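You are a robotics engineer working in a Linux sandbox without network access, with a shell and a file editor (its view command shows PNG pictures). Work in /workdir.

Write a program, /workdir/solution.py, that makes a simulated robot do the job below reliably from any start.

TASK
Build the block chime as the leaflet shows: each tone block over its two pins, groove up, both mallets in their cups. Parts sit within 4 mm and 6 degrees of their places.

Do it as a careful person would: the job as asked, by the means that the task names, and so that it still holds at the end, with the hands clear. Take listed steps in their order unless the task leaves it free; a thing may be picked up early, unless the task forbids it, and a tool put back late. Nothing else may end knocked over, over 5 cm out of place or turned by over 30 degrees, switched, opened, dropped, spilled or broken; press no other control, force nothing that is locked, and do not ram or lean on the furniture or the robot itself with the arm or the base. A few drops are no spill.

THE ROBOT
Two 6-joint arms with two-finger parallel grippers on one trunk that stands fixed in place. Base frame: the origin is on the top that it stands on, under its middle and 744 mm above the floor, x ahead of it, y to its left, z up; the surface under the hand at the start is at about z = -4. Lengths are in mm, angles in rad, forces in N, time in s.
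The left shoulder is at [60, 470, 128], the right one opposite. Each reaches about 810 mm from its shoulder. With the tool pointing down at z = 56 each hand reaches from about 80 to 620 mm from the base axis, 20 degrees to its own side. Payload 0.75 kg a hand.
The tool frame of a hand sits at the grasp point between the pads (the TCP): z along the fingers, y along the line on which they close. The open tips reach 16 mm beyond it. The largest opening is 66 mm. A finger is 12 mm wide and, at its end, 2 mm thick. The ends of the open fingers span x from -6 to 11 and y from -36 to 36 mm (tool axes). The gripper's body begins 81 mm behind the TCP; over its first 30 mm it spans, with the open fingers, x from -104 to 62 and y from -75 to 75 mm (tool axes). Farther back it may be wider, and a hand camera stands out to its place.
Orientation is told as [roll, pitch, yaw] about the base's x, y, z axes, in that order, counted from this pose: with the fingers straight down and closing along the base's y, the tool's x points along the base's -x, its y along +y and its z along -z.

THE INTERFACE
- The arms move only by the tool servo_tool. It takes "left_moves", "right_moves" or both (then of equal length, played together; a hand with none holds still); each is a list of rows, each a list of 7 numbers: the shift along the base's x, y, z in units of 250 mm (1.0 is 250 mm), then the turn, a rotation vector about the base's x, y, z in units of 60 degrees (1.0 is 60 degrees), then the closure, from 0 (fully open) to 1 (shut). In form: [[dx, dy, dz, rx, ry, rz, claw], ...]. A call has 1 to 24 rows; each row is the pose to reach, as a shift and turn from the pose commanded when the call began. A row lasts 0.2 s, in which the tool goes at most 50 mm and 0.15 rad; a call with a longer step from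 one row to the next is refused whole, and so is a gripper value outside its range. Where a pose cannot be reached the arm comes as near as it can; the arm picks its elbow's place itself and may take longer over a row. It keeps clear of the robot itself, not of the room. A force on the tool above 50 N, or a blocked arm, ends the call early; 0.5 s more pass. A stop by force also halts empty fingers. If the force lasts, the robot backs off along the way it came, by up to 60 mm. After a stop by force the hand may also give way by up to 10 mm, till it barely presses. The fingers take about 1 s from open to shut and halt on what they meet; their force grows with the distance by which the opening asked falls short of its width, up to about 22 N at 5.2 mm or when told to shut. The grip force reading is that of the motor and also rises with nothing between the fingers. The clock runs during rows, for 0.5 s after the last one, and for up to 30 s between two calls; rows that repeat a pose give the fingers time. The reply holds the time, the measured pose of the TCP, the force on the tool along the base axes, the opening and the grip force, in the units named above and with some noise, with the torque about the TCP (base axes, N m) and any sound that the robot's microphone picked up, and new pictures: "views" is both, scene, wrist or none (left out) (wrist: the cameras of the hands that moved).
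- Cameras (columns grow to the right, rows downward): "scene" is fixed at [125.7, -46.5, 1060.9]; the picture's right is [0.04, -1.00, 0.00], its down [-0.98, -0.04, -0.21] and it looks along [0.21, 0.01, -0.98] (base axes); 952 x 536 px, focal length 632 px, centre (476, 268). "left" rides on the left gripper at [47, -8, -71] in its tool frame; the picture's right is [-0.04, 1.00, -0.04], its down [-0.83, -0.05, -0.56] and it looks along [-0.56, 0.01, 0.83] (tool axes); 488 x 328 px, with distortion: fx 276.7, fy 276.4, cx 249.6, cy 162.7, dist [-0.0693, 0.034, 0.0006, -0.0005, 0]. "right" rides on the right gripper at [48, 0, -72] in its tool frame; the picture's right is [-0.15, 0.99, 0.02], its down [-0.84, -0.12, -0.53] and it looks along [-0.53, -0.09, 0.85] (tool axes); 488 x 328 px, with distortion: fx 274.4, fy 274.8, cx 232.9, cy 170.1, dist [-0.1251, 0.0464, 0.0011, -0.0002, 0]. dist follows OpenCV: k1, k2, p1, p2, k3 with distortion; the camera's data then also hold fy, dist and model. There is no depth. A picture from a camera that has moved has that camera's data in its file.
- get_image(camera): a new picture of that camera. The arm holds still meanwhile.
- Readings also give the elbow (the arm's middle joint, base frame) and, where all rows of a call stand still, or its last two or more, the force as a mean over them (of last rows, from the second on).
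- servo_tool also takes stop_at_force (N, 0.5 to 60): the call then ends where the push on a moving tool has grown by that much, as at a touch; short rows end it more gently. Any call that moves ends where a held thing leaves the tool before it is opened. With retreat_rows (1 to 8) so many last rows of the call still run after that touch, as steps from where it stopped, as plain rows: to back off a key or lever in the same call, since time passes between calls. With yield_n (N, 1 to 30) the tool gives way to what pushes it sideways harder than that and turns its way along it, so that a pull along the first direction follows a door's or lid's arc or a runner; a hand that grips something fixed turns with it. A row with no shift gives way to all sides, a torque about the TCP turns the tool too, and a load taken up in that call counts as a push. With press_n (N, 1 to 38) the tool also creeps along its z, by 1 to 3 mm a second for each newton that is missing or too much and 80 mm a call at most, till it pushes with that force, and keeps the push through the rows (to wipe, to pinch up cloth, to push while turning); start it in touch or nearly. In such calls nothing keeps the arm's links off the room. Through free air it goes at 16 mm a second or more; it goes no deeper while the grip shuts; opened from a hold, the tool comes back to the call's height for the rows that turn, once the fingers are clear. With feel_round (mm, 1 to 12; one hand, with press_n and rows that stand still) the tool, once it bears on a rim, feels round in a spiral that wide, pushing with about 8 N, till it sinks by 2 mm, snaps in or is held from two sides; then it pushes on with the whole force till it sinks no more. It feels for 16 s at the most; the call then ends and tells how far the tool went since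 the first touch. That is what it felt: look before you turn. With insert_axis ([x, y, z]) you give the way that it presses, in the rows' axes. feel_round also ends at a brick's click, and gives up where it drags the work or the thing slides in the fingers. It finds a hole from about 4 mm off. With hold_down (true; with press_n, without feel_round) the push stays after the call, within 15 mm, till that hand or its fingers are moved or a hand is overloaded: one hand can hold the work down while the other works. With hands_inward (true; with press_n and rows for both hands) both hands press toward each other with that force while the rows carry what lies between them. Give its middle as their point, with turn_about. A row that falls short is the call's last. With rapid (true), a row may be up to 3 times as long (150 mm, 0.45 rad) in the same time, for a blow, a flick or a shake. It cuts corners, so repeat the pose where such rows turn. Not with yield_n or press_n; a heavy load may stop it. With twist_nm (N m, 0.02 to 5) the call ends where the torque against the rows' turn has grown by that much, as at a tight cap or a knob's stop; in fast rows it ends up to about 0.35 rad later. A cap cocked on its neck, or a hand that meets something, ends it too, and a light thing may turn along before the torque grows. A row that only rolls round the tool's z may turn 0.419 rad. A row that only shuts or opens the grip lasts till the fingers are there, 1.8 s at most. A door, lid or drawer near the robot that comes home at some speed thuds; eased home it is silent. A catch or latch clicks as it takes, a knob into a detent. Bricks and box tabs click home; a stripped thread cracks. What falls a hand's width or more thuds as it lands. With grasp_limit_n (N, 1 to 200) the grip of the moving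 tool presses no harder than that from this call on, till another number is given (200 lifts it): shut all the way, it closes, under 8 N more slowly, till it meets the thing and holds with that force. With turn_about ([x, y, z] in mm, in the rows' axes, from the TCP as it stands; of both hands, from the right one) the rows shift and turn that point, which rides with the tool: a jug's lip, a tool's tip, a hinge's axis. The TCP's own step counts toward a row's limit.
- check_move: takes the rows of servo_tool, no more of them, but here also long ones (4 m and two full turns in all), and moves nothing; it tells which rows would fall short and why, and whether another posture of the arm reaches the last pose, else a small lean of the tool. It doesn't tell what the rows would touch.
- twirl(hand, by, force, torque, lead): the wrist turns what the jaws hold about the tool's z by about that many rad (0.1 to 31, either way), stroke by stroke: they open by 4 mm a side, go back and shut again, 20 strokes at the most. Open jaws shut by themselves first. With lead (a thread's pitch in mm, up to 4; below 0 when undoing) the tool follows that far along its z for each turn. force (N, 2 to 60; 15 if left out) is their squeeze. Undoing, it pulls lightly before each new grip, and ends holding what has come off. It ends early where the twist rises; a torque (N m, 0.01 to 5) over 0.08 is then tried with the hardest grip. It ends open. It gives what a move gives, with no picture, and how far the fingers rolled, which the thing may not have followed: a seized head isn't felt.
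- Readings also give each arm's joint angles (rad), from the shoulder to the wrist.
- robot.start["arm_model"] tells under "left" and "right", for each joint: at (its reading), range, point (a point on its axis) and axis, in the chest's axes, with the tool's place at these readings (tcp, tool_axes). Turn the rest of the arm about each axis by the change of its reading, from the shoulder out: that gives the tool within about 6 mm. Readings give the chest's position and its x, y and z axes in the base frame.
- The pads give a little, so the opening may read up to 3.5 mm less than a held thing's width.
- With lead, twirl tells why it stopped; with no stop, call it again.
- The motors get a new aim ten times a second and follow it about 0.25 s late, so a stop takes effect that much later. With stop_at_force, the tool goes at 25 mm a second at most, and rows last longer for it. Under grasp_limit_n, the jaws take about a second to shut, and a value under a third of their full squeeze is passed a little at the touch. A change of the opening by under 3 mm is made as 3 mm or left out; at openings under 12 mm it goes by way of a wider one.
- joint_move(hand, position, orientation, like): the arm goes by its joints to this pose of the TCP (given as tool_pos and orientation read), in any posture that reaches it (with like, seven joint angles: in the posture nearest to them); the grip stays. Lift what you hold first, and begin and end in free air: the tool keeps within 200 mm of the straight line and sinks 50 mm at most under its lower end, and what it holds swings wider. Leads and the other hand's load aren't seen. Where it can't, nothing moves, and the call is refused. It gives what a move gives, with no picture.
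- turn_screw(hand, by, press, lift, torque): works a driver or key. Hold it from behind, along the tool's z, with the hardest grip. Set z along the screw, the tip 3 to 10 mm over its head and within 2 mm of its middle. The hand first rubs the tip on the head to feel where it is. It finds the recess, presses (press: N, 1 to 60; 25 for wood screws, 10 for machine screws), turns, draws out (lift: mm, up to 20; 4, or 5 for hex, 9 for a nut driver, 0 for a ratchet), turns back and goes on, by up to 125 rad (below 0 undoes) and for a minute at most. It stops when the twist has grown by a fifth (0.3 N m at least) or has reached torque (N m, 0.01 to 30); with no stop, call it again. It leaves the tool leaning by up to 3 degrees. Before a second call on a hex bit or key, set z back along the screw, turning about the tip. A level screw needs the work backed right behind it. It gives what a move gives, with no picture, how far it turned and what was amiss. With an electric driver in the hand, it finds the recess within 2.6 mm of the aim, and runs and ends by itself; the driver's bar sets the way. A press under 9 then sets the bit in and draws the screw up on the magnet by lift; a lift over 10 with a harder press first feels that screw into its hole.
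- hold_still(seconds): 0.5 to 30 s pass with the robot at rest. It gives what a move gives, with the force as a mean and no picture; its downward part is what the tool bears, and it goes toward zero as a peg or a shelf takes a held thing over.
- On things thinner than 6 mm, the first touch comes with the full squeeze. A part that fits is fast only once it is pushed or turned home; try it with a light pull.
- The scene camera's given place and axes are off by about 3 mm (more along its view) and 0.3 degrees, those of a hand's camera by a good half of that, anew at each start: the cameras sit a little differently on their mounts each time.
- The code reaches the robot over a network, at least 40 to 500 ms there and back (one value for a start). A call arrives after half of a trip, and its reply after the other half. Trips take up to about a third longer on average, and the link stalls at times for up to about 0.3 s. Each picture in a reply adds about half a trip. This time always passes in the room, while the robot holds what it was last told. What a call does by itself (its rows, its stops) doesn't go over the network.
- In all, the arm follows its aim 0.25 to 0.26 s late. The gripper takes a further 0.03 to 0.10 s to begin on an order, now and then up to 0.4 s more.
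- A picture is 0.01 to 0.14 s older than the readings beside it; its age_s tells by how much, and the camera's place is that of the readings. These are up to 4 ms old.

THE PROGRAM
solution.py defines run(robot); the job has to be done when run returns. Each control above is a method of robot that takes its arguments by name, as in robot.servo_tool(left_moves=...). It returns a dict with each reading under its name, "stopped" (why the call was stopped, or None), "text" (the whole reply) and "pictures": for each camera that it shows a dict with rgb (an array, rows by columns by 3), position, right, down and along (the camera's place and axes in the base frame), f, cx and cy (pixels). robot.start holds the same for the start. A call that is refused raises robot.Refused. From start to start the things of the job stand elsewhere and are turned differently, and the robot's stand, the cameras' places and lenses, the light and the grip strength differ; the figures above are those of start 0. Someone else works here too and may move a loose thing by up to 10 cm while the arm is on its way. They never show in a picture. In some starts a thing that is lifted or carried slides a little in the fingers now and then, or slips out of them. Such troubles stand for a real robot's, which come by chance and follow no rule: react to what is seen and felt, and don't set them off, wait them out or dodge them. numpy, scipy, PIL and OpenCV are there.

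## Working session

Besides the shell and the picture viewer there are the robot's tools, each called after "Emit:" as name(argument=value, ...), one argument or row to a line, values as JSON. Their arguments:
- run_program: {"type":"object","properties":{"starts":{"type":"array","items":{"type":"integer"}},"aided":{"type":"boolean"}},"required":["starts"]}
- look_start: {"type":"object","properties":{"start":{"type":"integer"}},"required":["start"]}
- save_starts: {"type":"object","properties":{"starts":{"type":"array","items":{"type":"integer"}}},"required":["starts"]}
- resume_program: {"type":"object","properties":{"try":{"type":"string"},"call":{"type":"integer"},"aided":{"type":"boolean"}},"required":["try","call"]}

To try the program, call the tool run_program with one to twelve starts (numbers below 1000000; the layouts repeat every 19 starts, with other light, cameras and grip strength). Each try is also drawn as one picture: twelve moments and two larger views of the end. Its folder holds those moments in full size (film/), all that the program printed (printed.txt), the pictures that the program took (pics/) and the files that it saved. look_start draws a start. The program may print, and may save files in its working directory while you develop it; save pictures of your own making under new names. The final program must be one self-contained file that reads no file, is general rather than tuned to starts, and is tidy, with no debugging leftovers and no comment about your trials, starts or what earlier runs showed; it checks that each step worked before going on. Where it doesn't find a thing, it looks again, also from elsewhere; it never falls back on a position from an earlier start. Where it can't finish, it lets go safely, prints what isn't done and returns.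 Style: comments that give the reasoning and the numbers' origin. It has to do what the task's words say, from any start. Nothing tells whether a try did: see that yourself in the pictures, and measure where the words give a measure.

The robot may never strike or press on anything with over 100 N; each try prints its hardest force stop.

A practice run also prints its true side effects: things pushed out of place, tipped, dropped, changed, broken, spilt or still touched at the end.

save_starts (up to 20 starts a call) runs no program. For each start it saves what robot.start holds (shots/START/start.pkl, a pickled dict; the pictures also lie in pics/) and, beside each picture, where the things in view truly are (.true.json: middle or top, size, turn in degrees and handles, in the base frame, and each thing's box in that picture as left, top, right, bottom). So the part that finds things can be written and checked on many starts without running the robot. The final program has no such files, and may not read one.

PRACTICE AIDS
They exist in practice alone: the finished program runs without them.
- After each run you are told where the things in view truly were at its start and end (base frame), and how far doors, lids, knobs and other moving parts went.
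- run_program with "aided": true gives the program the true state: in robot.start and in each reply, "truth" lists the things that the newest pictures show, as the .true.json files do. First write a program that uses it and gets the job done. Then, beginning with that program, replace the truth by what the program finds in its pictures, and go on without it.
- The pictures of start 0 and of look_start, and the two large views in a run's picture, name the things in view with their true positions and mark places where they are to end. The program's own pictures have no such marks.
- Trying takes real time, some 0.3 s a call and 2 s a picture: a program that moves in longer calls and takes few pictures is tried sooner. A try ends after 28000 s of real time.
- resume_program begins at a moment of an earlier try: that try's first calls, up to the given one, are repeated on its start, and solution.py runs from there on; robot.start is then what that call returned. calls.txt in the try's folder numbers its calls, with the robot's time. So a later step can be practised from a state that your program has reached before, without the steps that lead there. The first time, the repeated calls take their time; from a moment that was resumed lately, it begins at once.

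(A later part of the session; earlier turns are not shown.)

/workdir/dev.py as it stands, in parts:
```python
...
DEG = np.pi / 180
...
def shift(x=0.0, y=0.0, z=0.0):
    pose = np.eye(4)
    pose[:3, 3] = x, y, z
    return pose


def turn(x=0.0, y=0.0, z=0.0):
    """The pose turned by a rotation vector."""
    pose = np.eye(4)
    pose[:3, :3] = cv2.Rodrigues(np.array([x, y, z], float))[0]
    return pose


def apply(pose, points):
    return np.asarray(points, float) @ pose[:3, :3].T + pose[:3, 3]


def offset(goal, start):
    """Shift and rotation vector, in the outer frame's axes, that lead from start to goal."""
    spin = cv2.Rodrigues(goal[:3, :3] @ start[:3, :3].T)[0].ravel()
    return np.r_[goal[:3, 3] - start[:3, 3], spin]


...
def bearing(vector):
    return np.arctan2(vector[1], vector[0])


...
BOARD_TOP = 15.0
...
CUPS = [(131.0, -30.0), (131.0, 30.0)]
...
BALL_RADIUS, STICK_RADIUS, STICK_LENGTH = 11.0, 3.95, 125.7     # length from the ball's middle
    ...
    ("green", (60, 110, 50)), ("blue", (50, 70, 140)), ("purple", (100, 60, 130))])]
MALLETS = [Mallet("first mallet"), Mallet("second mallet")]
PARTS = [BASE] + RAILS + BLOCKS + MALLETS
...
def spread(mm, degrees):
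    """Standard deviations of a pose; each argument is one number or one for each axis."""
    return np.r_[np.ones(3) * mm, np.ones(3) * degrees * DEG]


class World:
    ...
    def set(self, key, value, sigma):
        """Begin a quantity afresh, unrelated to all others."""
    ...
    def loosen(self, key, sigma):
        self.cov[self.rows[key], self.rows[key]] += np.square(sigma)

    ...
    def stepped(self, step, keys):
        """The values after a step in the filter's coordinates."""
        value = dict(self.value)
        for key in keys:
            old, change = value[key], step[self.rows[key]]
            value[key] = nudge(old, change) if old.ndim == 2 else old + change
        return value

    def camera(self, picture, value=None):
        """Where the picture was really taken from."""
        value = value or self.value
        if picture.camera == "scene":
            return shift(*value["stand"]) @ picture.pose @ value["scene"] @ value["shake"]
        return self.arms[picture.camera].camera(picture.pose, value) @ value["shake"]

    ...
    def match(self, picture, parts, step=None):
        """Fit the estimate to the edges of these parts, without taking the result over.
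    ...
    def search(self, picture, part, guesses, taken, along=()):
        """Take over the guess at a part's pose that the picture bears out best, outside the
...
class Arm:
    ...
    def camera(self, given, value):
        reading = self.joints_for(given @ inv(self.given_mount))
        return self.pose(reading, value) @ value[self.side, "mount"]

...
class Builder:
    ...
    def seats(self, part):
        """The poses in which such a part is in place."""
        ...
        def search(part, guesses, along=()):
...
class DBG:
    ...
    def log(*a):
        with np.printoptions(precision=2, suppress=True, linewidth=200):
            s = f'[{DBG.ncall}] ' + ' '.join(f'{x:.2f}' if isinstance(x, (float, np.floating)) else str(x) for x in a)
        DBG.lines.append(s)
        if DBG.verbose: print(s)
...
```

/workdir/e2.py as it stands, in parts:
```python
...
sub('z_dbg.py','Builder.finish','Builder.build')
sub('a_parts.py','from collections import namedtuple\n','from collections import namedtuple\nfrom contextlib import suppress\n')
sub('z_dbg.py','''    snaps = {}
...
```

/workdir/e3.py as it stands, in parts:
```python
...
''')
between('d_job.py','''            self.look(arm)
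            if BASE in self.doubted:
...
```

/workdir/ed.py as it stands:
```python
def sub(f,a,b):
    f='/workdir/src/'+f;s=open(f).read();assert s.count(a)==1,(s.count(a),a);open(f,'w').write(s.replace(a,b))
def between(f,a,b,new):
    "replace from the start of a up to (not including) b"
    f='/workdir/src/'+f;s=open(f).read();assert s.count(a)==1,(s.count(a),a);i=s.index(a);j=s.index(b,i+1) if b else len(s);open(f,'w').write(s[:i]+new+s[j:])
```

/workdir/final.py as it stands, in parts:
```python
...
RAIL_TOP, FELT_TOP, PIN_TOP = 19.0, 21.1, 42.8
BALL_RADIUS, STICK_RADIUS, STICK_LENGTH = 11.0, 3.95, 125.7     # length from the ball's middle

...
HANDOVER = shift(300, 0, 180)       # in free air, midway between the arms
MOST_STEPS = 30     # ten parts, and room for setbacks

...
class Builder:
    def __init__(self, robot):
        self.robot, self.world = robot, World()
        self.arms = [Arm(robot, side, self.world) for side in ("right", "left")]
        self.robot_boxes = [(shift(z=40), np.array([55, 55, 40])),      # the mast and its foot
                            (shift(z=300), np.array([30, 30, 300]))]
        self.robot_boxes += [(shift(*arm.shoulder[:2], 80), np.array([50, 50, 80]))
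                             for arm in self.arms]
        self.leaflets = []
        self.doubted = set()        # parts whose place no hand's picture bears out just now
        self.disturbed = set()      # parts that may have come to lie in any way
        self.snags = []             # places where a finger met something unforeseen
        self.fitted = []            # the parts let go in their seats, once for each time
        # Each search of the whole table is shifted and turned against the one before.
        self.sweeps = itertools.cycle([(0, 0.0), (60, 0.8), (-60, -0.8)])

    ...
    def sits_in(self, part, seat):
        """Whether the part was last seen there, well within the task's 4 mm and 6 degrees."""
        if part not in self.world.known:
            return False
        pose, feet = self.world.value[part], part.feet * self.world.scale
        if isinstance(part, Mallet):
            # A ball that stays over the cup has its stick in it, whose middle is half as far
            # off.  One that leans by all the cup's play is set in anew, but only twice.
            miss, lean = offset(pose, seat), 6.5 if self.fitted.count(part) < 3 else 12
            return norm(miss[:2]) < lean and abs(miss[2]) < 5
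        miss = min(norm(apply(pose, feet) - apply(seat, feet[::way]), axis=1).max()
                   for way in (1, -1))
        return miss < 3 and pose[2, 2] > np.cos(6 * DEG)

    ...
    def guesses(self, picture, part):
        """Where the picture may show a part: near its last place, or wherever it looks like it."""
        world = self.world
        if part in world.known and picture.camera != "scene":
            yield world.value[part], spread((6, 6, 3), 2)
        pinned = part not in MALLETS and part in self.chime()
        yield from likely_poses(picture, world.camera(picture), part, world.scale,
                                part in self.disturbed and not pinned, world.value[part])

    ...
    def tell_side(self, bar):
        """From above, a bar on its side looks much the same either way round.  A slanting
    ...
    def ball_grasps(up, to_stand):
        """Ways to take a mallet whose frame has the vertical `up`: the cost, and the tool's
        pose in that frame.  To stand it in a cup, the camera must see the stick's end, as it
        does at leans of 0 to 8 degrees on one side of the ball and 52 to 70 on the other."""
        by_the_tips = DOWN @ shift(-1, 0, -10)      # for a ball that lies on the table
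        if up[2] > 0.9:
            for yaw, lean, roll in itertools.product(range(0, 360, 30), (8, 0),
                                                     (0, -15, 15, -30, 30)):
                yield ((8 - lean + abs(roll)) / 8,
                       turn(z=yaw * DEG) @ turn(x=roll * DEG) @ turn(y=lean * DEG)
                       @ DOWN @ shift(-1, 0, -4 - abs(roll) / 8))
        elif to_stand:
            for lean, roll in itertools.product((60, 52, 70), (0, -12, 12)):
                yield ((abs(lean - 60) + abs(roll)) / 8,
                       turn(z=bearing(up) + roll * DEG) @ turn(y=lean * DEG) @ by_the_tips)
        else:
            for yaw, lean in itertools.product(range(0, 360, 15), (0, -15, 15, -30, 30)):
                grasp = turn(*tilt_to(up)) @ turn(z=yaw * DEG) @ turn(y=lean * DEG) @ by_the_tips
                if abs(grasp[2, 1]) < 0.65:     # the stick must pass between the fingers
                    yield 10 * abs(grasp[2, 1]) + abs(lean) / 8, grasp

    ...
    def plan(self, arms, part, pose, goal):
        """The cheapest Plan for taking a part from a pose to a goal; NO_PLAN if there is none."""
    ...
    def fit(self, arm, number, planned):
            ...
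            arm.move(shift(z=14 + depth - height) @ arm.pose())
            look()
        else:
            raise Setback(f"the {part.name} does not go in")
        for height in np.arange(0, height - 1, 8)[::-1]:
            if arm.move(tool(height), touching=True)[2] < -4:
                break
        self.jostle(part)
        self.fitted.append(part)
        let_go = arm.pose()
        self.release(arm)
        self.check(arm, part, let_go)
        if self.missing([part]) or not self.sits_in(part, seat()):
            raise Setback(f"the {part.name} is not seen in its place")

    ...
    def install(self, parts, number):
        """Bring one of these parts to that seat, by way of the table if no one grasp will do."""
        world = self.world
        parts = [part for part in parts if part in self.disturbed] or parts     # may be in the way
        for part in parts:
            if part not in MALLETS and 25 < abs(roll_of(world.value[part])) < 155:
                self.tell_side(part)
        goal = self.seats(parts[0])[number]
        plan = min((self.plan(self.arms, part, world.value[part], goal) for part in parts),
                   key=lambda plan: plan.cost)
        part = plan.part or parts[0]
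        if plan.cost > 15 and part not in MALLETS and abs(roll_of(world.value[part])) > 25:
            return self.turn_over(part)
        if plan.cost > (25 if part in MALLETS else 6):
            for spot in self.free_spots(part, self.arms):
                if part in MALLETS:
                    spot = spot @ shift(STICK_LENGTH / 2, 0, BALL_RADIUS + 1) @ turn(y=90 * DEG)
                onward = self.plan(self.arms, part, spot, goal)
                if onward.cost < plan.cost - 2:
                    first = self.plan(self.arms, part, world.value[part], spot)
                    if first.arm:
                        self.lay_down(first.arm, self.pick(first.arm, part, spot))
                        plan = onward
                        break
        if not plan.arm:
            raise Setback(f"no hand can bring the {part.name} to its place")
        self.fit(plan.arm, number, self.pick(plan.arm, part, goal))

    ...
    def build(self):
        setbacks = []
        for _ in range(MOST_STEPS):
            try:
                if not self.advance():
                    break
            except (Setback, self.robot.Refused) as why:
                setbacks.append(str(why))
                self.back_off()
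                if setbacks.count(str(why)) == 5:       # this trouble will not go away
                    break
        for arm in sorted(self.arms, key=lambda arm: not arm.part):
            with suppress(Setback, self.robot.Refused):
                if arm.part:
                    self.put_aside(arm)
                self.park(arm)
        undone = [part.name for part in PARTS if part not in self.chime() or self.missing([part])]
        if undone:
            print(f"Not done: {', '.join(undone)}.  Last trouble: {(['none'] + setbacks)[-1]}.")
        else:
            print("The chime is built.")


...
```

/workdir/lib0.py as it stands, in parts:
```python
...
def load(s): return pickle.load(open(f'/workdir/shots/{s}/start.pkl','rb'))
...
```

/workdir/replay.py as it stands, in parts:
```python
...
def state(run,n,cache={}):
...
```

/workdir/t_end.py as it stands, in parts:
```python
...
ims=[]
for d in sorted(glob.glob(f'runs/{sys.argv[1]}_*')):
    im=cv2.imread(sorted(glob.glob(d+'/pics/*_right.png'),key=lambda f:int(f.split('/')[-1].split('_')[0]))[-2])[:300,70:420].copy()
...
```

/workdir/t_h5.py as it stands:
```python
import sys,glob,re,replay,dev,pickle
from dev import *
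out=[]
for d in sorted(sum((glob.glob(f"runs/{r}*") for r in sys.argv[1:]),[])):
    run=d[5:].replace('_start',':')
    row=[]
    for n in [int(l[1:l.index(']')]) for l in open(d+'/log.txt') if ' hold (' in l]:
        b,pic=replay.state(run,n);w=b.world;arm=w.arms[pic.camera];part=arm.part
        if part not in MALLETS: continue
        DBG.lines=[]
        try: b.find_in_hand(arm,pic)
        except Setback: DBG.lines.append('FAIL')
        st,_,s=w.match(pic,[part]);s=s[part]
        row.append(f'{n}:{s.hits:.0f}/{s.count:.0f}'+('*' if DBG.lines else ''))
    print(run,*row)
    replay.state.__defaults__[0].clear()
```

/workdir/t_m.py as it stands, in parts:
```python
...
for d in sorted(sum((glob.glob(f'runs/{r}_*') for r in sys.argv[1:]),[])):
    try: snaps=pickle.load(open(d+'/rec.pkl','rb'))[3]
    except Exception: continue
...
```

View /workdir/v/m1.png

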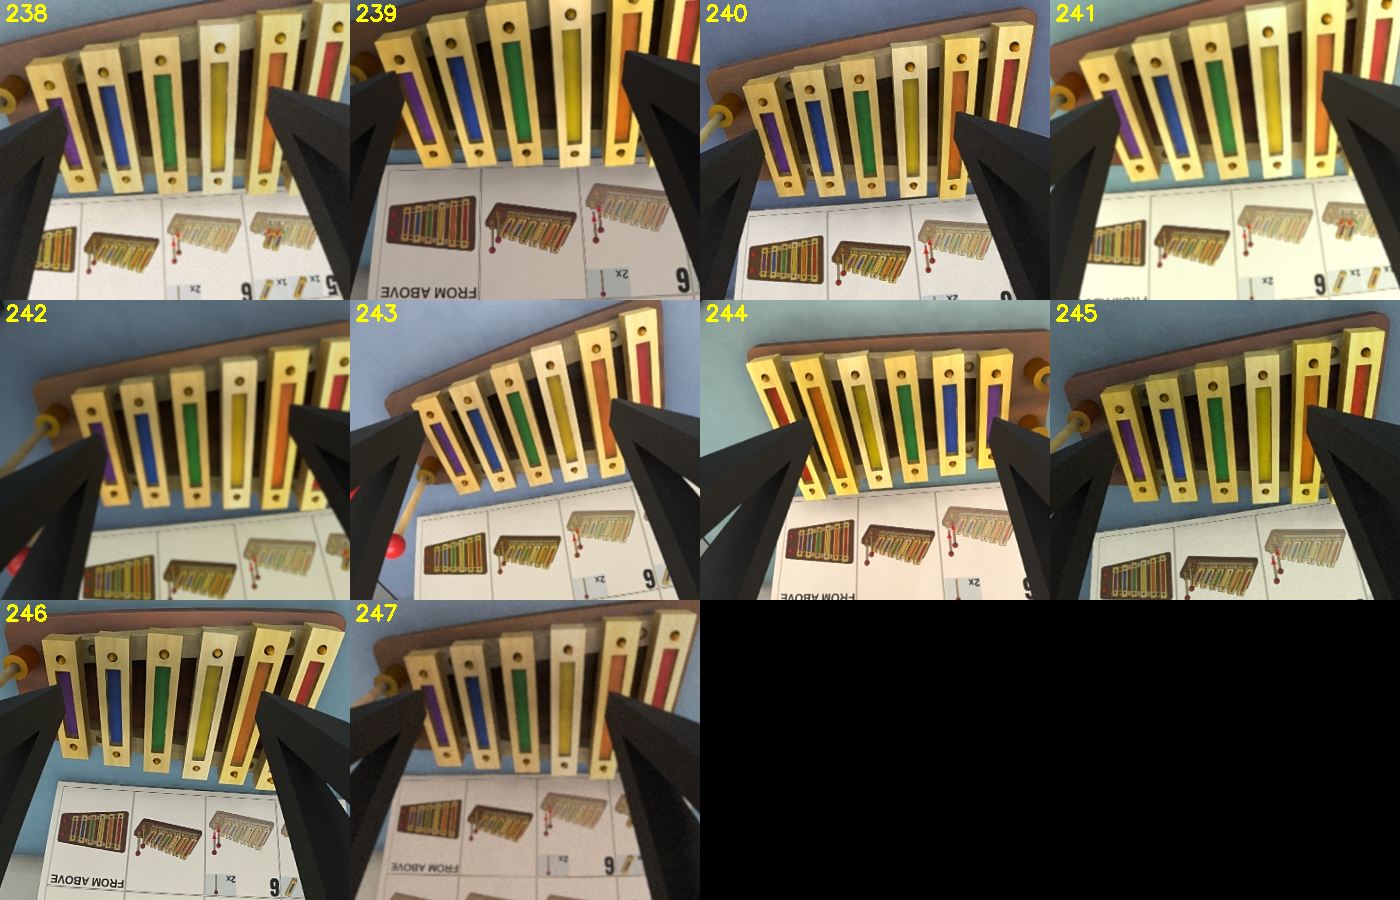

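```bash
cd /workdir && export OMP_NUM_THREADS=1 && python build.py && cat > t_lean.py <<'E'
import glob,pickle,sys,re,dev,replay
from dev import *
np.set_printoptions(precision=1,suppress=True,floatmode='fixed',sign=' ')
for d in sorted(sum((glob.glob(f'runs/{r}_*') for r in sys.argv[1:]),[])):
    L=open(d+'/log.txt').read().split('\n')
    for i,l in enumerate(L):
        m=re.search(r'PLACED \w+ mallet \((.*?),(.*?),.*\[(.*)\]',l)
        if not m: continue
        fin=np.array(m[3].split(),float);pos=np.array(m.group(1,2),float)
        j=max(k for k in range(i) if 'move T' in L[k]);mv=re.search(r' y(\S+) t(\S+)\) left \[(.*?)\] F \[(.*?)\]',L[j])
        ft=np.array(re.search(r'feet \[(.*)\]',L[max(k for k in range(j) if 'feet' in L[k])])[1].split(),float)
        R=turn(z=float(mv[1])*DEG)[:3,:3]
        left=np.array(mv[3].split(),float)[:3];F=np.array(mv[4].split(),float)
        print(d[5:8],d[-3:],f'yaw-b {float(mv[1])-bearing(pos-(60,-470))/DEG:5.0f} t{float(mv[2]):4.0f}','feet',(ft@R)[:2],'ball',-left@R,'F',F@R,'final',fin@R,f'{norm(fin[:2]):.1f}')
E
python t_lean.py 028 029 030 031 032 | awk '{print $NF, $0}' | sort -n | cut -d' ' -f2-
```

```text
031 225 yaw-b    65 t  67 feet [ 1.2 -0.8] ball [ 1.2  0.5  5.4] F [-0.0 -0.6  2.0] final [-0.3 -0.0  5.6] 0.3
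029 207 yaw-b     0 t   7 feet [-0.8  0.2] ball [-1.4  0.4  0.3] F [ 0.6  1.0  2.4] final [-0.0  0.4 -1.2] 0.4
031 218 yaw-b   -65 t  29 feet [-0.0  0.5] ball [-0.3 -0.9 -0.6] F [ 3.3  4.4  6.2] final [-0.4  0.2 -1.8] 0.4
032 233 yaw-b    -8 t   6 feet [-0.2 -0.6] ball [-1.2 -0.6 -0.9] F [ 0.1  0.4  2.3] final [ 0.4 -0.1 -2.5] 0.4
031 226 yaw-b     1 t   7 feet [-0.3 -0.3] ball [-1.4 -0.3 -0.6] F [ 1.8 -0.6  6.3] final [-0.4 -0.2 -1.8] 0.5
032 231 yaw-b    -8 t   7 feet [-0.7  0.3] ball [-0.9  0.2 -0.8] F [ 1.0  1.2  4.1] final [-0.7  0.3 -0.8] 0.8
032 232 yaw-b    -4 t  10 feet [ 0.4  0.4] ball [-0.4 -0.2 -0.0] F [ 2.6 -0.1 10.1] final [ 0.6 -0.5 -0.7] 0.8
030 212 yaw-b    -2 t   8 feet [ 0.1 -0.3] ball [ 0.4  0.1 -1.0] F [ 0.4  0.0  5.5] final [ 0.9  0.2 -2.3] 0.9
028 194 yaw-b    -4 t  10 feet [ 0.0 -0.2] ball [-1.5  0.2 -0.6] F [ 1.0 -0.3  3.0] final [-0.7  0.7 -1.7] 1.0
032 235 yaw-b     1 t   6 feet [ 0.3  0.4] ball [-0.7 -0.0 -0.3] F [ 0.9 -0.5  2.9] final [-0.9 -0.4 -2.3] 1.0
032 231 yaw-b    -3 t   8 feet [-1.0  0.0] ball [-0.6  0.0 -1.2] F [ 2.6  1.4  3.1] final [ 1.1 -0.6 -2.2] 1.2
029 207 yaw-b    -3 t  10 feet [-0.6 -0.2] ball [-1.0  0.2 -0.3] F [ 0.6  0.1  2.8] final [ 1.3  0.2 -1.2] 1.3
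032 236 yaw-b    -7 t   7 feet [ 2.4 -1.4] ball [ 1.0 -0.6 -0.3] F [ 0.7  0.3  3.0] final [ 1.0  0.9 -1.5] 1.3
028 194 yaw-b    -0 t  10 feet [-0.4  0.1] ball [-1.0  0.1  0.3] F [ 1.2  0.6  3.2] final [ 1.3 -0.5 -1.3] 1.4
032 230 yaw-b     1 t   9 feet [-0.1  0.4] ball [-0.5  0.1 -0.2] F [ 0.1  0.3  1.1] final [-1.3 -0.5 -1.6] 1.4
029 201 yaw-b     8 t   4 feet [-0.9  1.4] ball [-1.3  0.3 -0.4] F [ 1.1 -1.1  3.1] final [-1.4  0.5 -1.1] 1.5
029 206 yaw-b  -166 t  10 feet [ 0.6  0.5] ball [ 1.1  0.1 -2.5] F [-5.4  1.3  5.6] final [ 1.3 -0.6 -3.2] 1.5
031 226 yaw-b    -2 t  13 feet [-1.0 -0.9] ball [-0.5 -0.0  0.6] F [ 1.7  0.6  2.3] final [ 0.3 -1.4 -0.9] 1.5
028 196 yaw-b     2 t   6 feet [-2.1 -0.4] ball [-1.7  0.4 -1.4] F [-1.6  0.5  2.4] final [-1.5  0.7 -3.1] 1.6
032 234 yaw-b     2 t   7 feet [-0.7  0.3] ball [-1.5 -0.1 -0.7] F [ 2.2 -0.0  5.4] final [-1.1  1.2 -2.0] 1.6
028 198 yaw-b    -5 t  10 feet [-1.3 -0.5] ball [-1.1 -0.3  0.3] F [ 1.3 -0.7  5.4] final [ 1.4  0.9 -1.1] 1.7
031 220 yaw-b     1 t   9 feet [-1.4  0.6] ball [-1.7 -0.5 -0.2] F [ 0.3 -1.0  1.8] final [-1.5  0.6 -2.3] 1.7
032 228 yaw-b     1 t   7 feet [-1.0  1.1] ball [-0.7 -0.4 -0.1] F [-0.0 -0.6  2.2] final [ 1.7  0.1 -0.9] 1.7
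028 197 yaw-b    -3 t   7 feet [-0.2 -0.2] ball [ 0.2 -0.1  0.1] F [ 0.1  0.1  4.6] final [ 1.7 -0.5 -1.5] 1.8
031 222 yaw-b    -0 t   8 feet [-1.0  0.6] ball [-1.5 -0.2  1.0] F [ 1.1  1.2  3.1] final [-0.3  2.0 -0.8] 2.0
031 224 yaw-b     4 t  10 feet [-0.8 -0.5] ball [-1.7 -0.4 -0.1] F [ 2.6 -0.8  7.1] final [-1.8 -0.7 -1.6] 2.0
031 221 yaw-b     2 t   7 feet [-1.1  0.1] ball [-0.8  0.2 -0.2] F [ 1.7 -0.6  4.0] final [ 2.1  0.2 -1.6] 2.1
032 228 yaw-b    13 t   5 feet [ 0.6  0.8] ball [-1.1  0.6 -0.1] F [ 2.5 -1.5  5.9] final [-1.9  0.8 -1.6] 2.1
028 199 yaw-b   -64 t  30 feet [-0.7 -0.8] ball [ 0.2 -0.3 -0.9] F [  4.0   2.5  10.1] final [ 2.1  0.7 -1.6] 2.2
030 214 yaw-b    -9 t   6 feet [-1.8 -0.9] ball [-1.3 -0.6 -1.1] F [-0.3 -0.3  2.4] final [-2.1 -0.9 -0.5] 2.2
031 218 yaw-b    74 t  18 feet [ 0.0  0.2] ball [-0.7 -0.1 -0.8] F [ 1.7 -2.7  8.4] final [ 2.0 -0.9 -2.0] 2.2
031 222 yaw-b     3 t   7 feet [-0.0 -0.3] ball [-0.1  0.3  0.8] F [ 2.5 -0.3  2.5] final [ 2.2  0.3 -1.0] 2.2
028 195 yaw-b    -9 t   6 feet [-1.6 -0.4] ball [-1.1 -0.6 -0.3] F [ 0.0 -0.4  1.6] final [ 2.0 -1.1 -1.9] 2.3
029 200 yaw-b     0 t   9 feet [-2.2 -0.1] ball [-1.2  0.2 -0.6] F [ 7.7 -0.6  0.8] final [-2.0  1.2 -0.5] 2.4
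029 202 yaw-b     3 t  11 feet [ 1.2  0.2] ball [-0.3 -0.2  1.2] F [ 1.6  0.2  2.4] final [ 2.1 -1.0 -1.9] 2.4
028 198 yaw-b    -1 t   6 feet [-1.7 -0.2] ball [-0.3 -0.5 -0.3] F [-3.3 -0.1  2.4] final [ 2.4  0.8 -1.8] 2.5
030 213 yaw-b    -0 t  10 feet [-0.8 -0.1] ball [-0.8 -0.1  0.2] F [ 0.5  0.1  2.8] final [-2.7  0.1 -1.7] 2.7
031 227 yaw-b     5 t   9 feet [-0.4  0.6] ball [-2.8  0.6 -2.2] F [ 1.7  0.3  3.2] final [-2.6  0.7 -2.3] 2.7
028 190 yaw-b     0 t   7 feet [-0.8  1.0] ball [-0.8 -0.8 -0.7] F [ 1.4 -0.5  4.0] final [-2.7 -0.9 -1.1] 2.8
028 192 yaw-b     1 t   9 feet [-1.4  0.3] ball [-0.5 -0.8 -0.6] F [ 0.7 -0.1  1.1] final [-2.9  0.6 -1.6] 2.9
031 221 yaw-b    -1 t   7 feet [-1.7 -0.5] ball [-0.9  0.1 -0.0] F [ 1.2 -0.3  2.6] final [ 0.5  2.9 -1.0] 2.9
032 234 yaw-b    -1 t   9 feet [-0.4  0.2] ball [-0.8  0.1  1.2] F [ 1.0  0.7  2.9] final [ 2.9 -0.4 -0.3] 2.9
032 236 yaw-b    -2 t   7 feet [ 2.5 -0.9] ball [ 0.2 -0.6 -0.4] F [ 1.1 -0.4  3.1] final [ 2.8  0.5 -2.5] 2.9
029 202 yaw-b    80 t  60 feet [-0.1  0.1] ball [ 0.6  0.1  0.0] F [ 0.2  0.2  1.4] final [-2.5 -1.6 -1.8] 3.0
028 197 yaw-b     1 t   5 feet [-1.6  0.3] ball [-0.9  0.5 -0.3] F [ 0.1  0.4  4.2] final [ 0.9  3.0 -0.9] 3.1
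032 235 yaw-b    -4 t   5 feet [ 0.0 -0.1] ball [-0.1 -0.4  1.6] F [ 0.0 -0.4  3.0] final [-3.1  1.0 -0.5] 3.2
030 217 yaw-b    -2 t   9 feet [ 0.6  0.1] ball [-0.4  0.0  0.1] F [ 3.4  0.6  5.2] final [ 3.2  0.4 -1.6] 3.3
032 232 yaw-b     0 t   4 feet [ 0.2 -0.4] ball [-0.4 -0.5  0.1] F [ 0.5  0.1  3.2] final [ 2.5 -2.2 -1.1] 3.3
028 193 yaw-b    -8 t   7 feet [-1.4  0.6] ball [-1.1  0.2  0.7] F [ 0.4  0.8  2.7] final [-3.2  1.2 -1.2] 3.4
030 216 yaw-b     6 t   5 feet [-2.8  0.2] ball [-0.9  0.2  0.7] F [ 0.1 -0.5  1.9] final [-3.4  1.0 -0.7] 3.5
029 208 yaw-b     1 t   7 feet [-2.1  0.6] ball [-1.2 -0.1  1.2] F [ 1.4  0.1  2.2] final [-3.5 -0.7 -0.9] 3.6
030 211 yaw-b     1 t  11 feet [-0.5  0.3] ball [-0.8  0.4  0.2] F [ 0.5  0.3  3.1] final [ 3.1 -1.9 -1.6] 3.6
028 196 yaw-b    -1 t   9 feet [-0.7  0.3] ball [-0.5  0.4 -1.3] F [ 1.6  0.5  3.1] final [-3.3 -1.6 -0.4] 3.7
031 225 yaw-b  -119 t  46 feet [ 2.2 -0.9] ball [ 1.4 -1.0 -0.3] F [ 0.5  2.9  3.8] final [ 3.6 -0.8 -1.1] 3.7
029 205 yaw-b     4 t  10 feet [-0.6  0.5] ball [-1.4  0.4 -1.0] F [ 1.7  0.0  5.1] final [ 3.6 -1.3 -2.1] 3.8
030 214 yaw-b    -8 t   4 feet [-1.9  0.0] ball [-1.4 -0.3  0.1] F [ 0.2 -0.3  2.6] final [ 3.6  1.3 -2.0] 3.8
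029 208 yaw-b     5 t   8 feet [-0.6 -0.2] ball [-0.3  0.6 -0.4] F [ 1.2  0.3  5.1] final [-3.0  2.5 -1.5] 3.9
032 237 yaw-b    74 t  20 feet [-0.7  0.4] ball [-0.7  0.5  2.0] F [  4.6 -12.3   2.1] final [-2.0 -3.5 -1.5] 4.0
030 209 yaw-b     3 t   6 feet [-2.3  1.0] ball [ 0.1  0.4  2.2] F [12.5 -0.7  1.9] final [-4.0  1.0 -1.6] 4.1
031 227 yaw-b     2 t   5 feet [-1.4  0.1] ball [-2.2 -0.7 -0.7] F [ 1.0  0.1  3.1] final [-2.3 -3.6 -1.3] 4.2
030 209 yaw-b    -1 t   9 feet [-1.4  0.3] ball [-0.4 -0.4 -0.7] F [ 1.4  1.2  4.8] final [-3.3  2.9 -2.0] 4.4
031 219 yaw-b   -76 t  62 feet [ 2.4  0.2] ball [ 0.2 -0.3  2.0] F [ 0.5  1.0  1.9] final [-2.7 -3.5 -2.3] 4.4
029 204 yaw-b     4 t   6 feet [-0.5  0.4] ball [ 0.5  0.6  1.4] F [ 0.9  0.2  2.0] final [-2.7 -3.6 -0.7] 4.5
030 215 yaw-b     2 t   7 feet [ 0.2  0.2] ball [-0.6 -0.3 -0.5] F [ 1.8 -0.6  3.2] final [ 4.4  1.4 -1.8] 4.6
032 237 yaw-b    12 t   5 feet [ 0.1 -1.6] ball [ 0.8  0.4 -0.6] F [-3.4 -6.8 10.3] final [-4.4 -1.1 -2.6] 4.6
028 195 yaw-b    -8 t   6 feet [-0.1 -0.2] ball [-0.7  0.0  1.9] F [-0.8  0.7  3.1] final [-4.0 -2.4 -1.6] 4.7
029 205 yaw-b     2 t   7 feet [-1.7  0.4] ball [-0.5  0.1 -1.0] F [ 0.2 -0.7  2.9] final [-4.3  2.0 -1.7] 4.8
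032 233 yaw-b    -9 t   5 feet [-1.5 -0.2] ball [ 0.5  0.3 -0.2] F [-0.2  0.8  2.4] final [ 4.8  0.4 -1.6] 4.8
029 200 yaw-b    -5 t   8 feet [-1.5  0.6] ball [-0.9  0.5  1.2] F [ 1.3 -0.3  2.3] final [-4.7 -1.5 -1.1] 4.9
029 203 yaw-b     3 t   7 feet [-0.2  0.1] ball [-0.2  0.1 -0.6] F [ 5.5 -0.2 10.0] final [-4.7  1.3 -1.9] 4.9
028 193 yaw-b    -2 t   7 feet [-0.4 -0.6] ball [-0.3 -0.2 -0.8] F [ 0.8 -0.4  2.9] final [ 4.9 -1.0 -2.1] 5.0
029 204 yaw-b    -2 t   5 feet [-3.0  0.4] ball [-0.8  0.3 -0.8] F [-1.3 -0.1  5.0] final [-4.8  1.6 -2.0] 5.0
030 211 yaw-b     8 t   6 feet [ 0.6 -0.3] ball [ 1.4 -0.4  1.4] F [ 0.1  0.4  2.4] final [ 5.1 -0.1 -0.1] 5.1
030 213 yaw-b    -5 t   9 feet [-0.5  0.1] ball [ 0.5 -0.3  0.4] F [ 7.5  0.5  0.4] final [ 3.8  3.4 -0.8] 5.1
028 190 yaw-b     4 t   7 feet [-1.6 -0.4] ball [-0.9 -0.7 -0.8] F [ 2.9  0.3  5.7] final [-4.5 -2.6 -1.8] 5.3
028 192 yaw-b     8 t   6 feet [-0.9 -0.3] ball [-1.0 -0.3  0.3] F [ 0.2 -0.3  1.6] final [-5.5 -0.9 -1.0] 5.6
032 237 yaw-b   -52 t  31 feet [ 0.2 -1.4] ball [-0.3 -0.9 -1.0] F [ 2.2 -0.5  3.4] final [-5.6 -0.2 -2.0] 5.6
030 212 yaw-b    -8 t   7 feet [-0.1  0.3] ball [-0.2 -0.1 -0.4] F [ 0.0 -0.8  9.5] final [ 5.0 -2.7 -2.1] 5.7
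031 219 yaw-b     1 t  10 feet [-0.7  0.2] ball [-1.9 -0.1  1.1] F [ 0.6  0.4  3.8] final [ 4.3  3.9 -0.8] 5.8
031 220 yaw-b     8 t   6 feet [-1.9  0.5] ball [-0.3 -0.1  1.6] F [ 1.2  0.6  3.5] final [-5.3  2.5 -0.4] 5.8
032 230 yaw-b     8 t   6 feet [-2.1  0.4] ball [-1.2  1.2  1.7] F [ 1.1 -1.3  2.7] final [-5.7  1.4  0.0] 5.8
030 217 yaw-b    -7 t   5 feet [ 0.4  0.3] ball [-0.4 -0.2  1.4] F [ 0.6  0.5  2.8] final [ 5.6  1.8 -1.0] 5.9
031 225 yaw-b    69 t   5 feet [-0.8 -0.7] ball [ 0.5  0.3  0.2] F [ 2.2 -6.8 12.9] final [ 5.8 -0.9 -0.6] 5.9
028 199 yaw-b    76 t  18 feet [-2.0  2.0] ball [-0.9 -0.1 -0.3] F [ 2.2 -6.4 10.3] final [-5.1 -3.0 -1.7] 6.0
031 224 yaw-b     1 t   7 feet [-0.6  0.1] ball [-0.7  0.7  0.4] F [ 1.2  0.6  2.4] final [-2.3  5.5 -1.1] 6.0
032 236 yaw-b    -2 t   7 feet [ 0.4 -0.2] ball [-1.4  0.0  0.9] F [ 0.4 -0.7  2.8] final [ 5.6  2.8 -2.1] 6.3
029 201 yaw-b     1 t  10 feet [ 0.7 -1.0] ball [-0.5  0.6  0.1] F [ 1.2 -0.0  1.4] final [ 6.1  1.9 -1.1] 6.4
030 216 yaw-b     1 t   9 feet [ 1.2  0.3] ball [-1.6  1.3 -1.0] F [ 0.6  0.7  2.8] final [ 1.3  6.7 -2.0] 6.8
029 206 yaw-b    69 t   7 feet [-1.3 -0.5] ball [ 0.3  0.7  1.2] F [  6.0 -12.6   1.8] final [ 6.8 -1.4 -1.4] 6.9
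031 227 yaw-b     1 t   7 feet [-0.1  0.5] ball [-1.2  1.3  0.9] F [ 1.7 -0.1  3.0] final [ 7.1  1.5 -0.9] 7.3
032 236 yaw-b    -5 t  10 feet [ 1.3 -0.9] ball [ 0.5 -0.7  0.1] F [ 2.4 -0.5 11.0] final [ 6.6 -3.2 -1.2] 7.3
032 235 yaw-b     6 t   9 feet [ 0.4 -0.1] ball [-0.0 -0.3 -0.1] F [ 1.2  0.5  2.5] final [ 7.4 -0.5 -0.9] 7.4
032 235 yaw-b    -4 t   6 feet [-0.0  0.5] ball [-0.5  0.2  1.0] F [ 0.3 -0.3  2.4] final [ 7.4 -0.4 -1.1] 7.4
030 215 yaw-b    -2 t  10 feet [ 0.4  0.5] ball [-0.2 -0.8 -1.0] F [ 0.3 -0.3  1.4] final [ 7.1  2.6 -1.1] 7.6
032 228 yaw-b     3 t   6 feet [ 0.7  0.1] ball [-0.7 -0.2  1.2] F [ 1.4  0.7  2.8] final [ 7.7 -1.5 -1.5] 7.9
031 225 yaw-b    98 t  64 feet [ 1.7 -1.2] ball [-0.1  0.9  2.3] F [ 1.8 -1.4  2.6] final [ 8.0  2.4 -0.6] 8.4
032 232 yaw-b     0 t  10 feet [ 0.3  0.2] ball [-0.9  0.2 -0.1] F [ 2.4  0.6  7.1] final [ 8.4 -1.4 -1.4] 8.6
029 203 yaw-b    -0 t   9 feet [-0.4 -0.1] ball [-0.5 -0.5  0.4] F [ 1.3 -0.1  3.0] final [ 8.1  3.1 -1.0] 8.7
030 214 yaw-b    -8 t   6 feet [ 0.1  0.3] ball [-0.7 -0.0 -0.3] F [ 1.3 -0.4  4.2] final [10.6  2.0 -1.9] 10.8
```

```bash
cd /workdir && f=$(ls shots/*/pics/*scene*.true.json shots/*/*scene*.true.json 2>/dev/null | head -1); echo $f; python -c "
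import json,sys
t=json.load(open('$f'))
t=t if isinstance(t,list) else t.get('things',t)
for x in t:
    if 'mallet' in str(x) or 'chime' in str(x): print(x)
"; tail -14 runs/034_start245/calls.txt
```

```text
shots/0/pics/000_scene.true.json
{'name': 'chime base', 'centre': [455.0, -114.0, 19.0], 'size': [311.0, 188.0, 46.0], 'yaw': -85.0, 'tilt': 0, 'foot_top_z': [-4.0, 41.0], 'box': [437, 163, 617, 269]}
{'name': 'mallet', 'centre': [287.0, -331.0, 72.0], 'size': [23.0, 23.0, 142.0], 'yaw': -84.0, 'tilt': 1, 'foot_top_z': [1.0, 143.0]}
{'name': 'mallet', 'centre': [291.0, -399.0, 72.0], 'size': [23.0, 23.0, 142.0], 'yaw': -84.0, 'tilt': 1, 'foot_top_z': [1.0, 143.0], 'box': [720, 292, 733, 304]}
595 889.4 s servo_tool
596 889.7 s get_image
597 890.4 s check_move
598 892.0 s servo_tool
599 892.3 s get_image
600 893.0 s check_move
601 896.4 s servo_tool
602 896.7 s get_image
603 897.2 s check_move
604 901.4 s servo_tool
605 901.7 s get_image
606 902.3 s check_move
607 907.9 s servo_tool
608 910.5 s servo_tool
```

```bash
cd /workdir && export OMP_NUM_THREADS=1 && cat > o2.txt <<'E'
228 454 -114 -85 495 -248 434 -251
230 400 -217 -89 370 -342 430 -341
231 368 -117 -89 402 -253 339 -255
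232 423 -117 -89 455 -246 395 -247
233 446 -269 -87 424 -411 486 -408
234 424 -135 -89 453 -257 398 -257
235 382 -141 -90 411 -273 349 -273
236 399 -119 -89 428 -242 372 -242
237 378 -102 100 325 31 384 40
E
cat > t_mid.py <<'E'
import glob,pickle,sys,dev,re
from dev import *
np.set_printoptions(precision=1,suppress=True,floatmode='fixed',sign=' ')
for line in open('o2.txt'):
    n,*v=line.split();t=np.array(v,float);d=f'runs/032_start{n}'
    snaps=pickle.load(open(d+'/rec.pkl','rb'))[3];v=snaps[max(snaps)]['value'];s=v['scale'][0];a=bearing(v['base'][:,0])
    B=shift(*t[:2])@turn(z=a)
    for m in ('second mallet','first mallet'):
        p=apply(inv(v['base']),v[m][:3,3]);c=min(CUPS,key=lambda c:norm(p[:2]-np.array(c)*s));cw=apply(B,(c[0]*s,c[1]*s,0))[:2]
        mid=min((t[3:5]-cw,t[5:7]-cw),key=norm)
        l=[l for l in open(d+'/log.txt') if 'PLACED '+m in l][-1];k=int(l[1:l.index(']')])
        hist=[(sn['value'][m][:3,3]-apply(sn['value']['base'],np.array([*c,BOARD_TOP+STICK_LENGTH])*s)) for j,sn in sorted(snaps.items()) if j>k]
        print(n,f'{a/DEG:.1f} {t[2]}','mid',mid,f'{norm(mid):.1f}','ball',hist[0],hist[len(hist)//2],hist[-1])
E
python t_mid.py
```

```text
228 -85.3 -85.0 mid [-1.1 -1.1] 1.5 ball [-2.1 -0.4 -1.6] [-1.9 -1.2 -1.7] [-2.4 -2.0 -1.8]
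228 -85.3 -85.0 mid [-0.1  1.0] 1.0 ball [ 1.0  1.4 -0.9] [ 0.4  0.4 -0.6] [ 0.4  0.4 -0.6]
230 -89.4 -89.0 mid [-3.0 -1.0] 3.1 ball [-5.4 -1.3  0.0] [-5.4 -1.3 -0.0] [-5.4 -1.3 -0.0]
230 -89.4 -89.0 mid [ 0.4 -0.6] 0.7 ball [-1.0 -0.9 -1.6] [-1.0 -0.9 -1.7] [ 2.2 -0.3 -0.5]
231 -88.7 -89.0 mid [-0.4 -0.1] 0.4 ball [ 1.9  0.7 -2.2] [ 2.3 -0.7 -2.1] [ 3.1  0.3 -2.0]
231 -88.7 -89.0 mid [-0.9 -0.7] 1.1 ball [-1.1 -0.6  0.3] [-1.1 -0.6  0.3] [-1.1 -0.6  0.3]
232 -88.7 -89.0 mid [-0.4 -0.9] 1.0 ball [ 3.0 -0.8 -1.1] [ 3.0 -0.8 -1.1] [ 3.8 -0.4 -1.8]
232 -88.7 -89.0 mid [-1.5 -0.6] 1.6 ball [ 0.7 -0.1 -0.7] [ 0.7 -0.1 -0.7] [ 0.7 -0.1 -0.7]
233 -86.9 -87.0 mid [ 2.7  0.6] 2.8 ball [ 4.4  0.8 -1.6] [ 3.8  0.2 -1.6] [ 3.8  0.2 -1.6]
233 -86.9 -87.0 mid [ 0.2  0.1] 0.2 ball [ 0.9 -0.2 -2.4] [ 2.5  0.5 -1.3] [ 2.0  0.1 -2.6]
234 -89.3 -89.0 mid [-0.4 -0.6] 0.8 ball [-1.0  0.6 -2.0] [-1.0  0.6 -2.0] [ 0.2  0.1 -1.3]
234 -89.3 -89.0 mid [ 0.3  0.1] 0.3 ball [ 2.5  1.0 -0.3] [ 2.5  1.0 -0.3] [ 2.5  1.0 -0.3]
235 -90.2 -90.0 mid [-2.5 -0.8] 2.6 ball [-3.5 -1.4  0.3] [-3.5 -1.4  0.3] [-3.5 -1.4  0.3]
235 -90.2 -90.0 mid [-0.6 -0.6] 0.9 ball [-0.4 -1.0 -2.3] [ 3.8  1.6 -2.2] [ 3.2  0.8 -3.0]
236 -89.0 -89.0 mid [-1.3 -0.4] 1.4 ball [ 1.4  1.5 -2.4] [ 2.2  0.5 -3.1] [ 3.1  1.2 -3.3]
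236 -89.0 -89.0 mid [-1.0  0.5] 1.1 ball [ 0.3  0.1 -0.4] [-0.8 -0.2 -0.3] [-0.8 -0.2 -0.3]
237 100.0 100.0 mid [ 3.3 -0.1] 3.3 ball [ 3.4 -0.7 -0.3] [ 4.4  0.1 -1.1] [ 5.4  0.9 -1.9]
237 100.0 100.0 mid [-1.2 -2.3] 2.6 ball [-0.7 -3.8 -2.6] [-0.7 -3.8 -2.6] [-0.7 -3.8 -2.6]
```

```bash
cd /workdir && export OMP_NUM_THREADS=1 && cat > t_ball.py <<'E'
import glob,pickle,sys,dev,re,replay
from dev import *
np.set_printoptions(precision=1,suppress=True,floatmode='fixed',sign=' ')
out=[]
for d in sorted(glob.glob(f'runs/{sys.argv[1]}_*')):
    run=d[5:].replace('_start',':');placed=set();row=[]
    for l in open(d+'/log.txt'):
        m=re.search(r'(PLACED|PICK) (\w+) mallet',l)
        if m:
            if m[1]=='PICK': placed.add(MALLETS[m[2]=='second'])
        if re.search(r'look (right|left)',l) and placed:
            n=int(l[1:l.index(']')])
            for part in placed:
                m=re.search(f'{1+MALLETS.index(part)}ma:(\\d+)/',l)
                if not m or int(m[1])<22: continue
                b,pic=replay.state(run,n);w=b.world
                seat=min(b.seats(part),key=lambda s:norm(offset(s,w.value[part])[:3]))
                if norm(offset(seat,w.value[part])[:3])>14: continue
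                w.loosen(part,spread(3,0));st,_,s=w.match(pic,list(w.known));w.value=w.stepped(st,w.rows)
                w.loosen(part,spread(6,0));st,_,s=w.match(pic,list(w.known));w.value=w.stepped(st,w.rows)
                seat=min(b.seats(part),key=lambda s:norm(offset(s,w.value[part])[:3]))
                sight=offset(w.value[part],w.camera(pic))[:3];dz=offset(w.value[part],seat)[2]
                out.append((norm(sight),100*dz/sight[2]));row.append(f'{norm(sight):.0f}:{100*dz/sight[2]:.1f}')
    print(run,*row);replay.state.__defaults__[0].clear()
print(np.median(out,0))
E
(python t_ball.py 032 > o1b.txt 2>&1 & python t_ball.py 031 > o2b.txt 2>&1; wait); cat o1b.txt o2b.txt
```

```text
032:228 153:1.6 184:1.9 147:1.1 116:1.6 148:1.7 175:1.7 180:2.3 148:0.7 177:1.5
032:230 156:1.6 180:1.4 185:1.2 180:1.4 219:0.7
032:231 159:2.0 186:2.0 191:1.9 227:1.8 184:1.9
032:232 155:1.4 181:1.5 145:1.4 112:0.7 152:1.3 181:1.3 181:1.7 218:2.1 178:1.8
032:233 164:2.4 193:2.2 200:1.7 195:2.3 239:1.6
032:234 156:2.0 184:2.1 186:2.0 219:2.0
032:235 154:2.0 181:2.6 154:1.5 182:1.4 198:2.1 149:1.8 189:2.3 146:2.3 185:2.3 220:2.3 184:2.1 184:2.2 219:2.5
032:236 172:3.2 198:2.3 165:2.2 130:2.8 167:3.0 192:2.3 195:2.6 229:2.3 198:2.8 195:2.2 252:2.9 220:3.1 197:2.4 253:3.0 222:3.2 196:2.4 252:2.9 194:2.4 253:3.0 221:2.9 196:2.1 164:2.7 194:3.0 233:2.9 195:2.6
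032:237 153:1.9 177:1.9 156:1.6 169:1.7 180:1.5 183:1.8 164:0.8 129:1.1 139:1.0 116:2.6 146:1.5 148:2.3 143:1.8 159:2.4
[ 181.5    2.0]
031:218 161:2.1 185:1.6 171:1.8 158:1.8 185:1.8
031:219 158:2.1 182:2.6 189:1.8 187:1.3 223:1.4
031:220 163:2.4 186:2.1 195:2.4 229:1.9
031:221 165:2.0 192:1.7 195:2.0 231:1.4
031:222 162:2.2 188:1.4 195:1.7 187:1.9 231:1.6
031:224 161:2.2 185:1.3 191:1.4 227:1.6 187:1.7 184:1.8
031:225 148:1.2 158:1.1 182:0.8 197:1.7 149:0.7 125:2.1 118:1.0 148:0.7 179:0.8 179:1.2 217:0.9 234:0.8 210:1.0
031:226 161:2.1 188:1.9 189:1.9 227:2.2 173:2.8
031:227 164:1.9 189:2.1 195:2.2 197:2.1 231:2.3 161:1.8 195:1.8 126:0.5 195:2.1 190:1.8 232:2.2
[ 186.8    1.8]
```

```bash
cd /workdir && export OMP_NUM_THREADS=1 && cat > e1.py <<'E'
from ed import *
sub('a_parts.py','STICK_LENGTH = 11.0, 3.95','STICK_LENGTH = 10.8, 3.95')
sub('d_job.py','shift(-1, 0, -4 - abs(roll) / 8)','shift(-1, 0, -2.5 - abs(roll) / 8)')
sub('d_job.py',"""        self.fitted = []            # the parts let go in their seats, once for each time
""","""        self.attempts = []          # the parts taken in hand, once for each attempt
""".replace("taken in hand, once","worked on, once"))
sub('d_job.py',"""            # A ball that stays over the cup has its stick in it, whose middle is half as far
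            # off.  One that leans by all the cup's play is set in anew, but only twice.
            miss, lean = offset(pose, seat), 6.5 if self.fitted.count(part) < 3 else 12
""","""            # A ball that stays over the cup has its stick in it.  Leaning by all the cup's play
            # takes the mallet's middle about 4 mm off, so it is then set in anew, up to thrice.
            miss, lean = offset(pose, seat), 5 if self.attempts.count(part) < 4 else 12
""")
sub('d_job.py',"        self.fitted.append(part)\n","")
sub('d_job.py',"""        part = plan.part or parts[0]
""","""        part = plan.part or parts[0]
        self.attempts.append(part)
""")
sub('d_job.py',"MOST_STEPS = 30 ","MOST_STEPS = 36 ")
sub('d_job.py',"""                setbacks.append(str(why))
""","""                print(f"Setback: {why}.")
                setbacks.append(str(why))
""")
sub('d_job.py',"""        if undone:
            print(f"Not done: {', '.join(undone)}.  Last trouble: {(['none'] + setbacks)[-1]}.")
        else:
            print("The chime is built.")
""","""        print(f"Not done: {', '.join(undone)}." if undone else "The chime is built.")
""")
sub('d_job.py','is not seen in its place','is not seen to sit true in its place')
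E
python e1.py; python build.py dev; awk 'length>100' final.py; grep -n fitted src/*.py replay.py; sed -i 's/head -1 $d\/printed.txt/grep -v Setback $d\/printed.txt | head -1/' rep; (python t_ball.py 032 | tail -1 & python t_h5.py 032_start23[0-7] ; wait)
```

```text
[ 178.2    0.3]
032:230 401:51/51 404:48/49 410:41/41 435:52/52 438:51/51 442:44/45
032:231 574:52/54 577:51/52 580:43/43 606:53/54 609:50/51 613:43/45
032:232 489:47/48 492:44/45 498:39/41 525:53/53 528:51/51 531:43/43 557:49/49 560:46/47 569:37/38
032:233 487:49/51 490:52/53 493:43/43 518:50/52 521:51/51 527:46/46
032:234 525:45/46 528:46/47 532:38/40 557:46/47 560:44/46 567:36/37
032:235 511:49/51 514:49/51 518:41/43 544:46/50 547:44/47 550:37/41 580:51/52 583:48/52 587:38/42 615:49/52 618:49/52 622:41/45
032:236 480:53/53 483:54/54 492:45/45 520:50/50 523:52/52 528:45/45 554:51/51 557:48/49 566:39/42 633:51/53 636:52/53 639:42/47
032:237 507:52/52 510:49/49 515:48/51 517:47/48 519:52/52 523:48/50 525:49/49 527:47/49 530:43/47 533:51/51 538:39/40 565:51/51 568:49/50 578:39/41 609:51/51 612:43/44 632:42/42
```

```bash
cd /workdir && cat > e1.py <<'E'
from ed import *
sub('d_job.py',"""        world = self.world
        parts = [part for part in parts if part in self.disturbed] or parts     # may be in the way
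""","""        world, goal = self.world, self.seats(parts[0])[number]
        # Of two like parts, one that is at the seat or lies astray may be in the other's way.
        parts = ([part for part in parts if norm(offset(goal, world.value[part])[:3]) < 25]
                 or [part for part in parts if part in self.disturbed] or parts)
""")
sub('d_job.py',"""                self.tell_side(part)
        goal = self.seats(parts[0])[number]
""","""                self.tell_side(part)
""")
E
python e1.py; python build.py dev; sed -n '/def install/,/def back_off/p' final.py
```

```text
    def install(self, parts, number):
        """Bring one of these parts to that seat, by way of the table if no one grasp will do."""
        world, goal = self.world, self.seats(parts[0])[number]
        # Of two like parts, one that is at the seat or lies astray may be in the other's way.
        parts = ([part for part in parts if norm(offset(goal, world.value[part])[:3]) < 25]
                 or [part for part in parts if part in self.disturbed] or parts)
        for part in parts:
            if part not in MALLETS and 25 < abs(roll_of(world.value[part])) < 155:
                self.tell_side(part)
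        plan = min((self.plan(self.arms, part, world.value[part], goal) for part in parts),
                   key=lambda plan: plan.cost)
        part = plan.part or parts[0]
        self.attempts.append(part)
        if plan.cost > 15 and part not in MALLETS and abs(roll_of(world.value[part])) > 25:
            return self.turn_over(part)
        if plan.cost > (25 if part in MALLETS else 6):
            for spot in self.free_spots(part, self.arms):
                if part in MALLETS:
                    spot = spot @ shift(STICK_LENGTH / 2, 0, BALL_RADIUS + 1) @ turn(y=90 * DEG)
                onward = self.plan(self.arms, part, spot, goal)
                if onward.cost < plan.cost - 2:
                    first = self.plan(self.arms, part, world.value[part], spot)
                    if first.arm:
                        self.lay_down(first.arm, self.pick(first.arm, part, spot))
                        plan = onward
                        break
        if not plan.arm:
            raise Setback(f"no hand can bring the {part.name} to its place")
        self.fit(plan.arm, number, self.pick(plan.arm, part, goal))

    def back_off(self):
```

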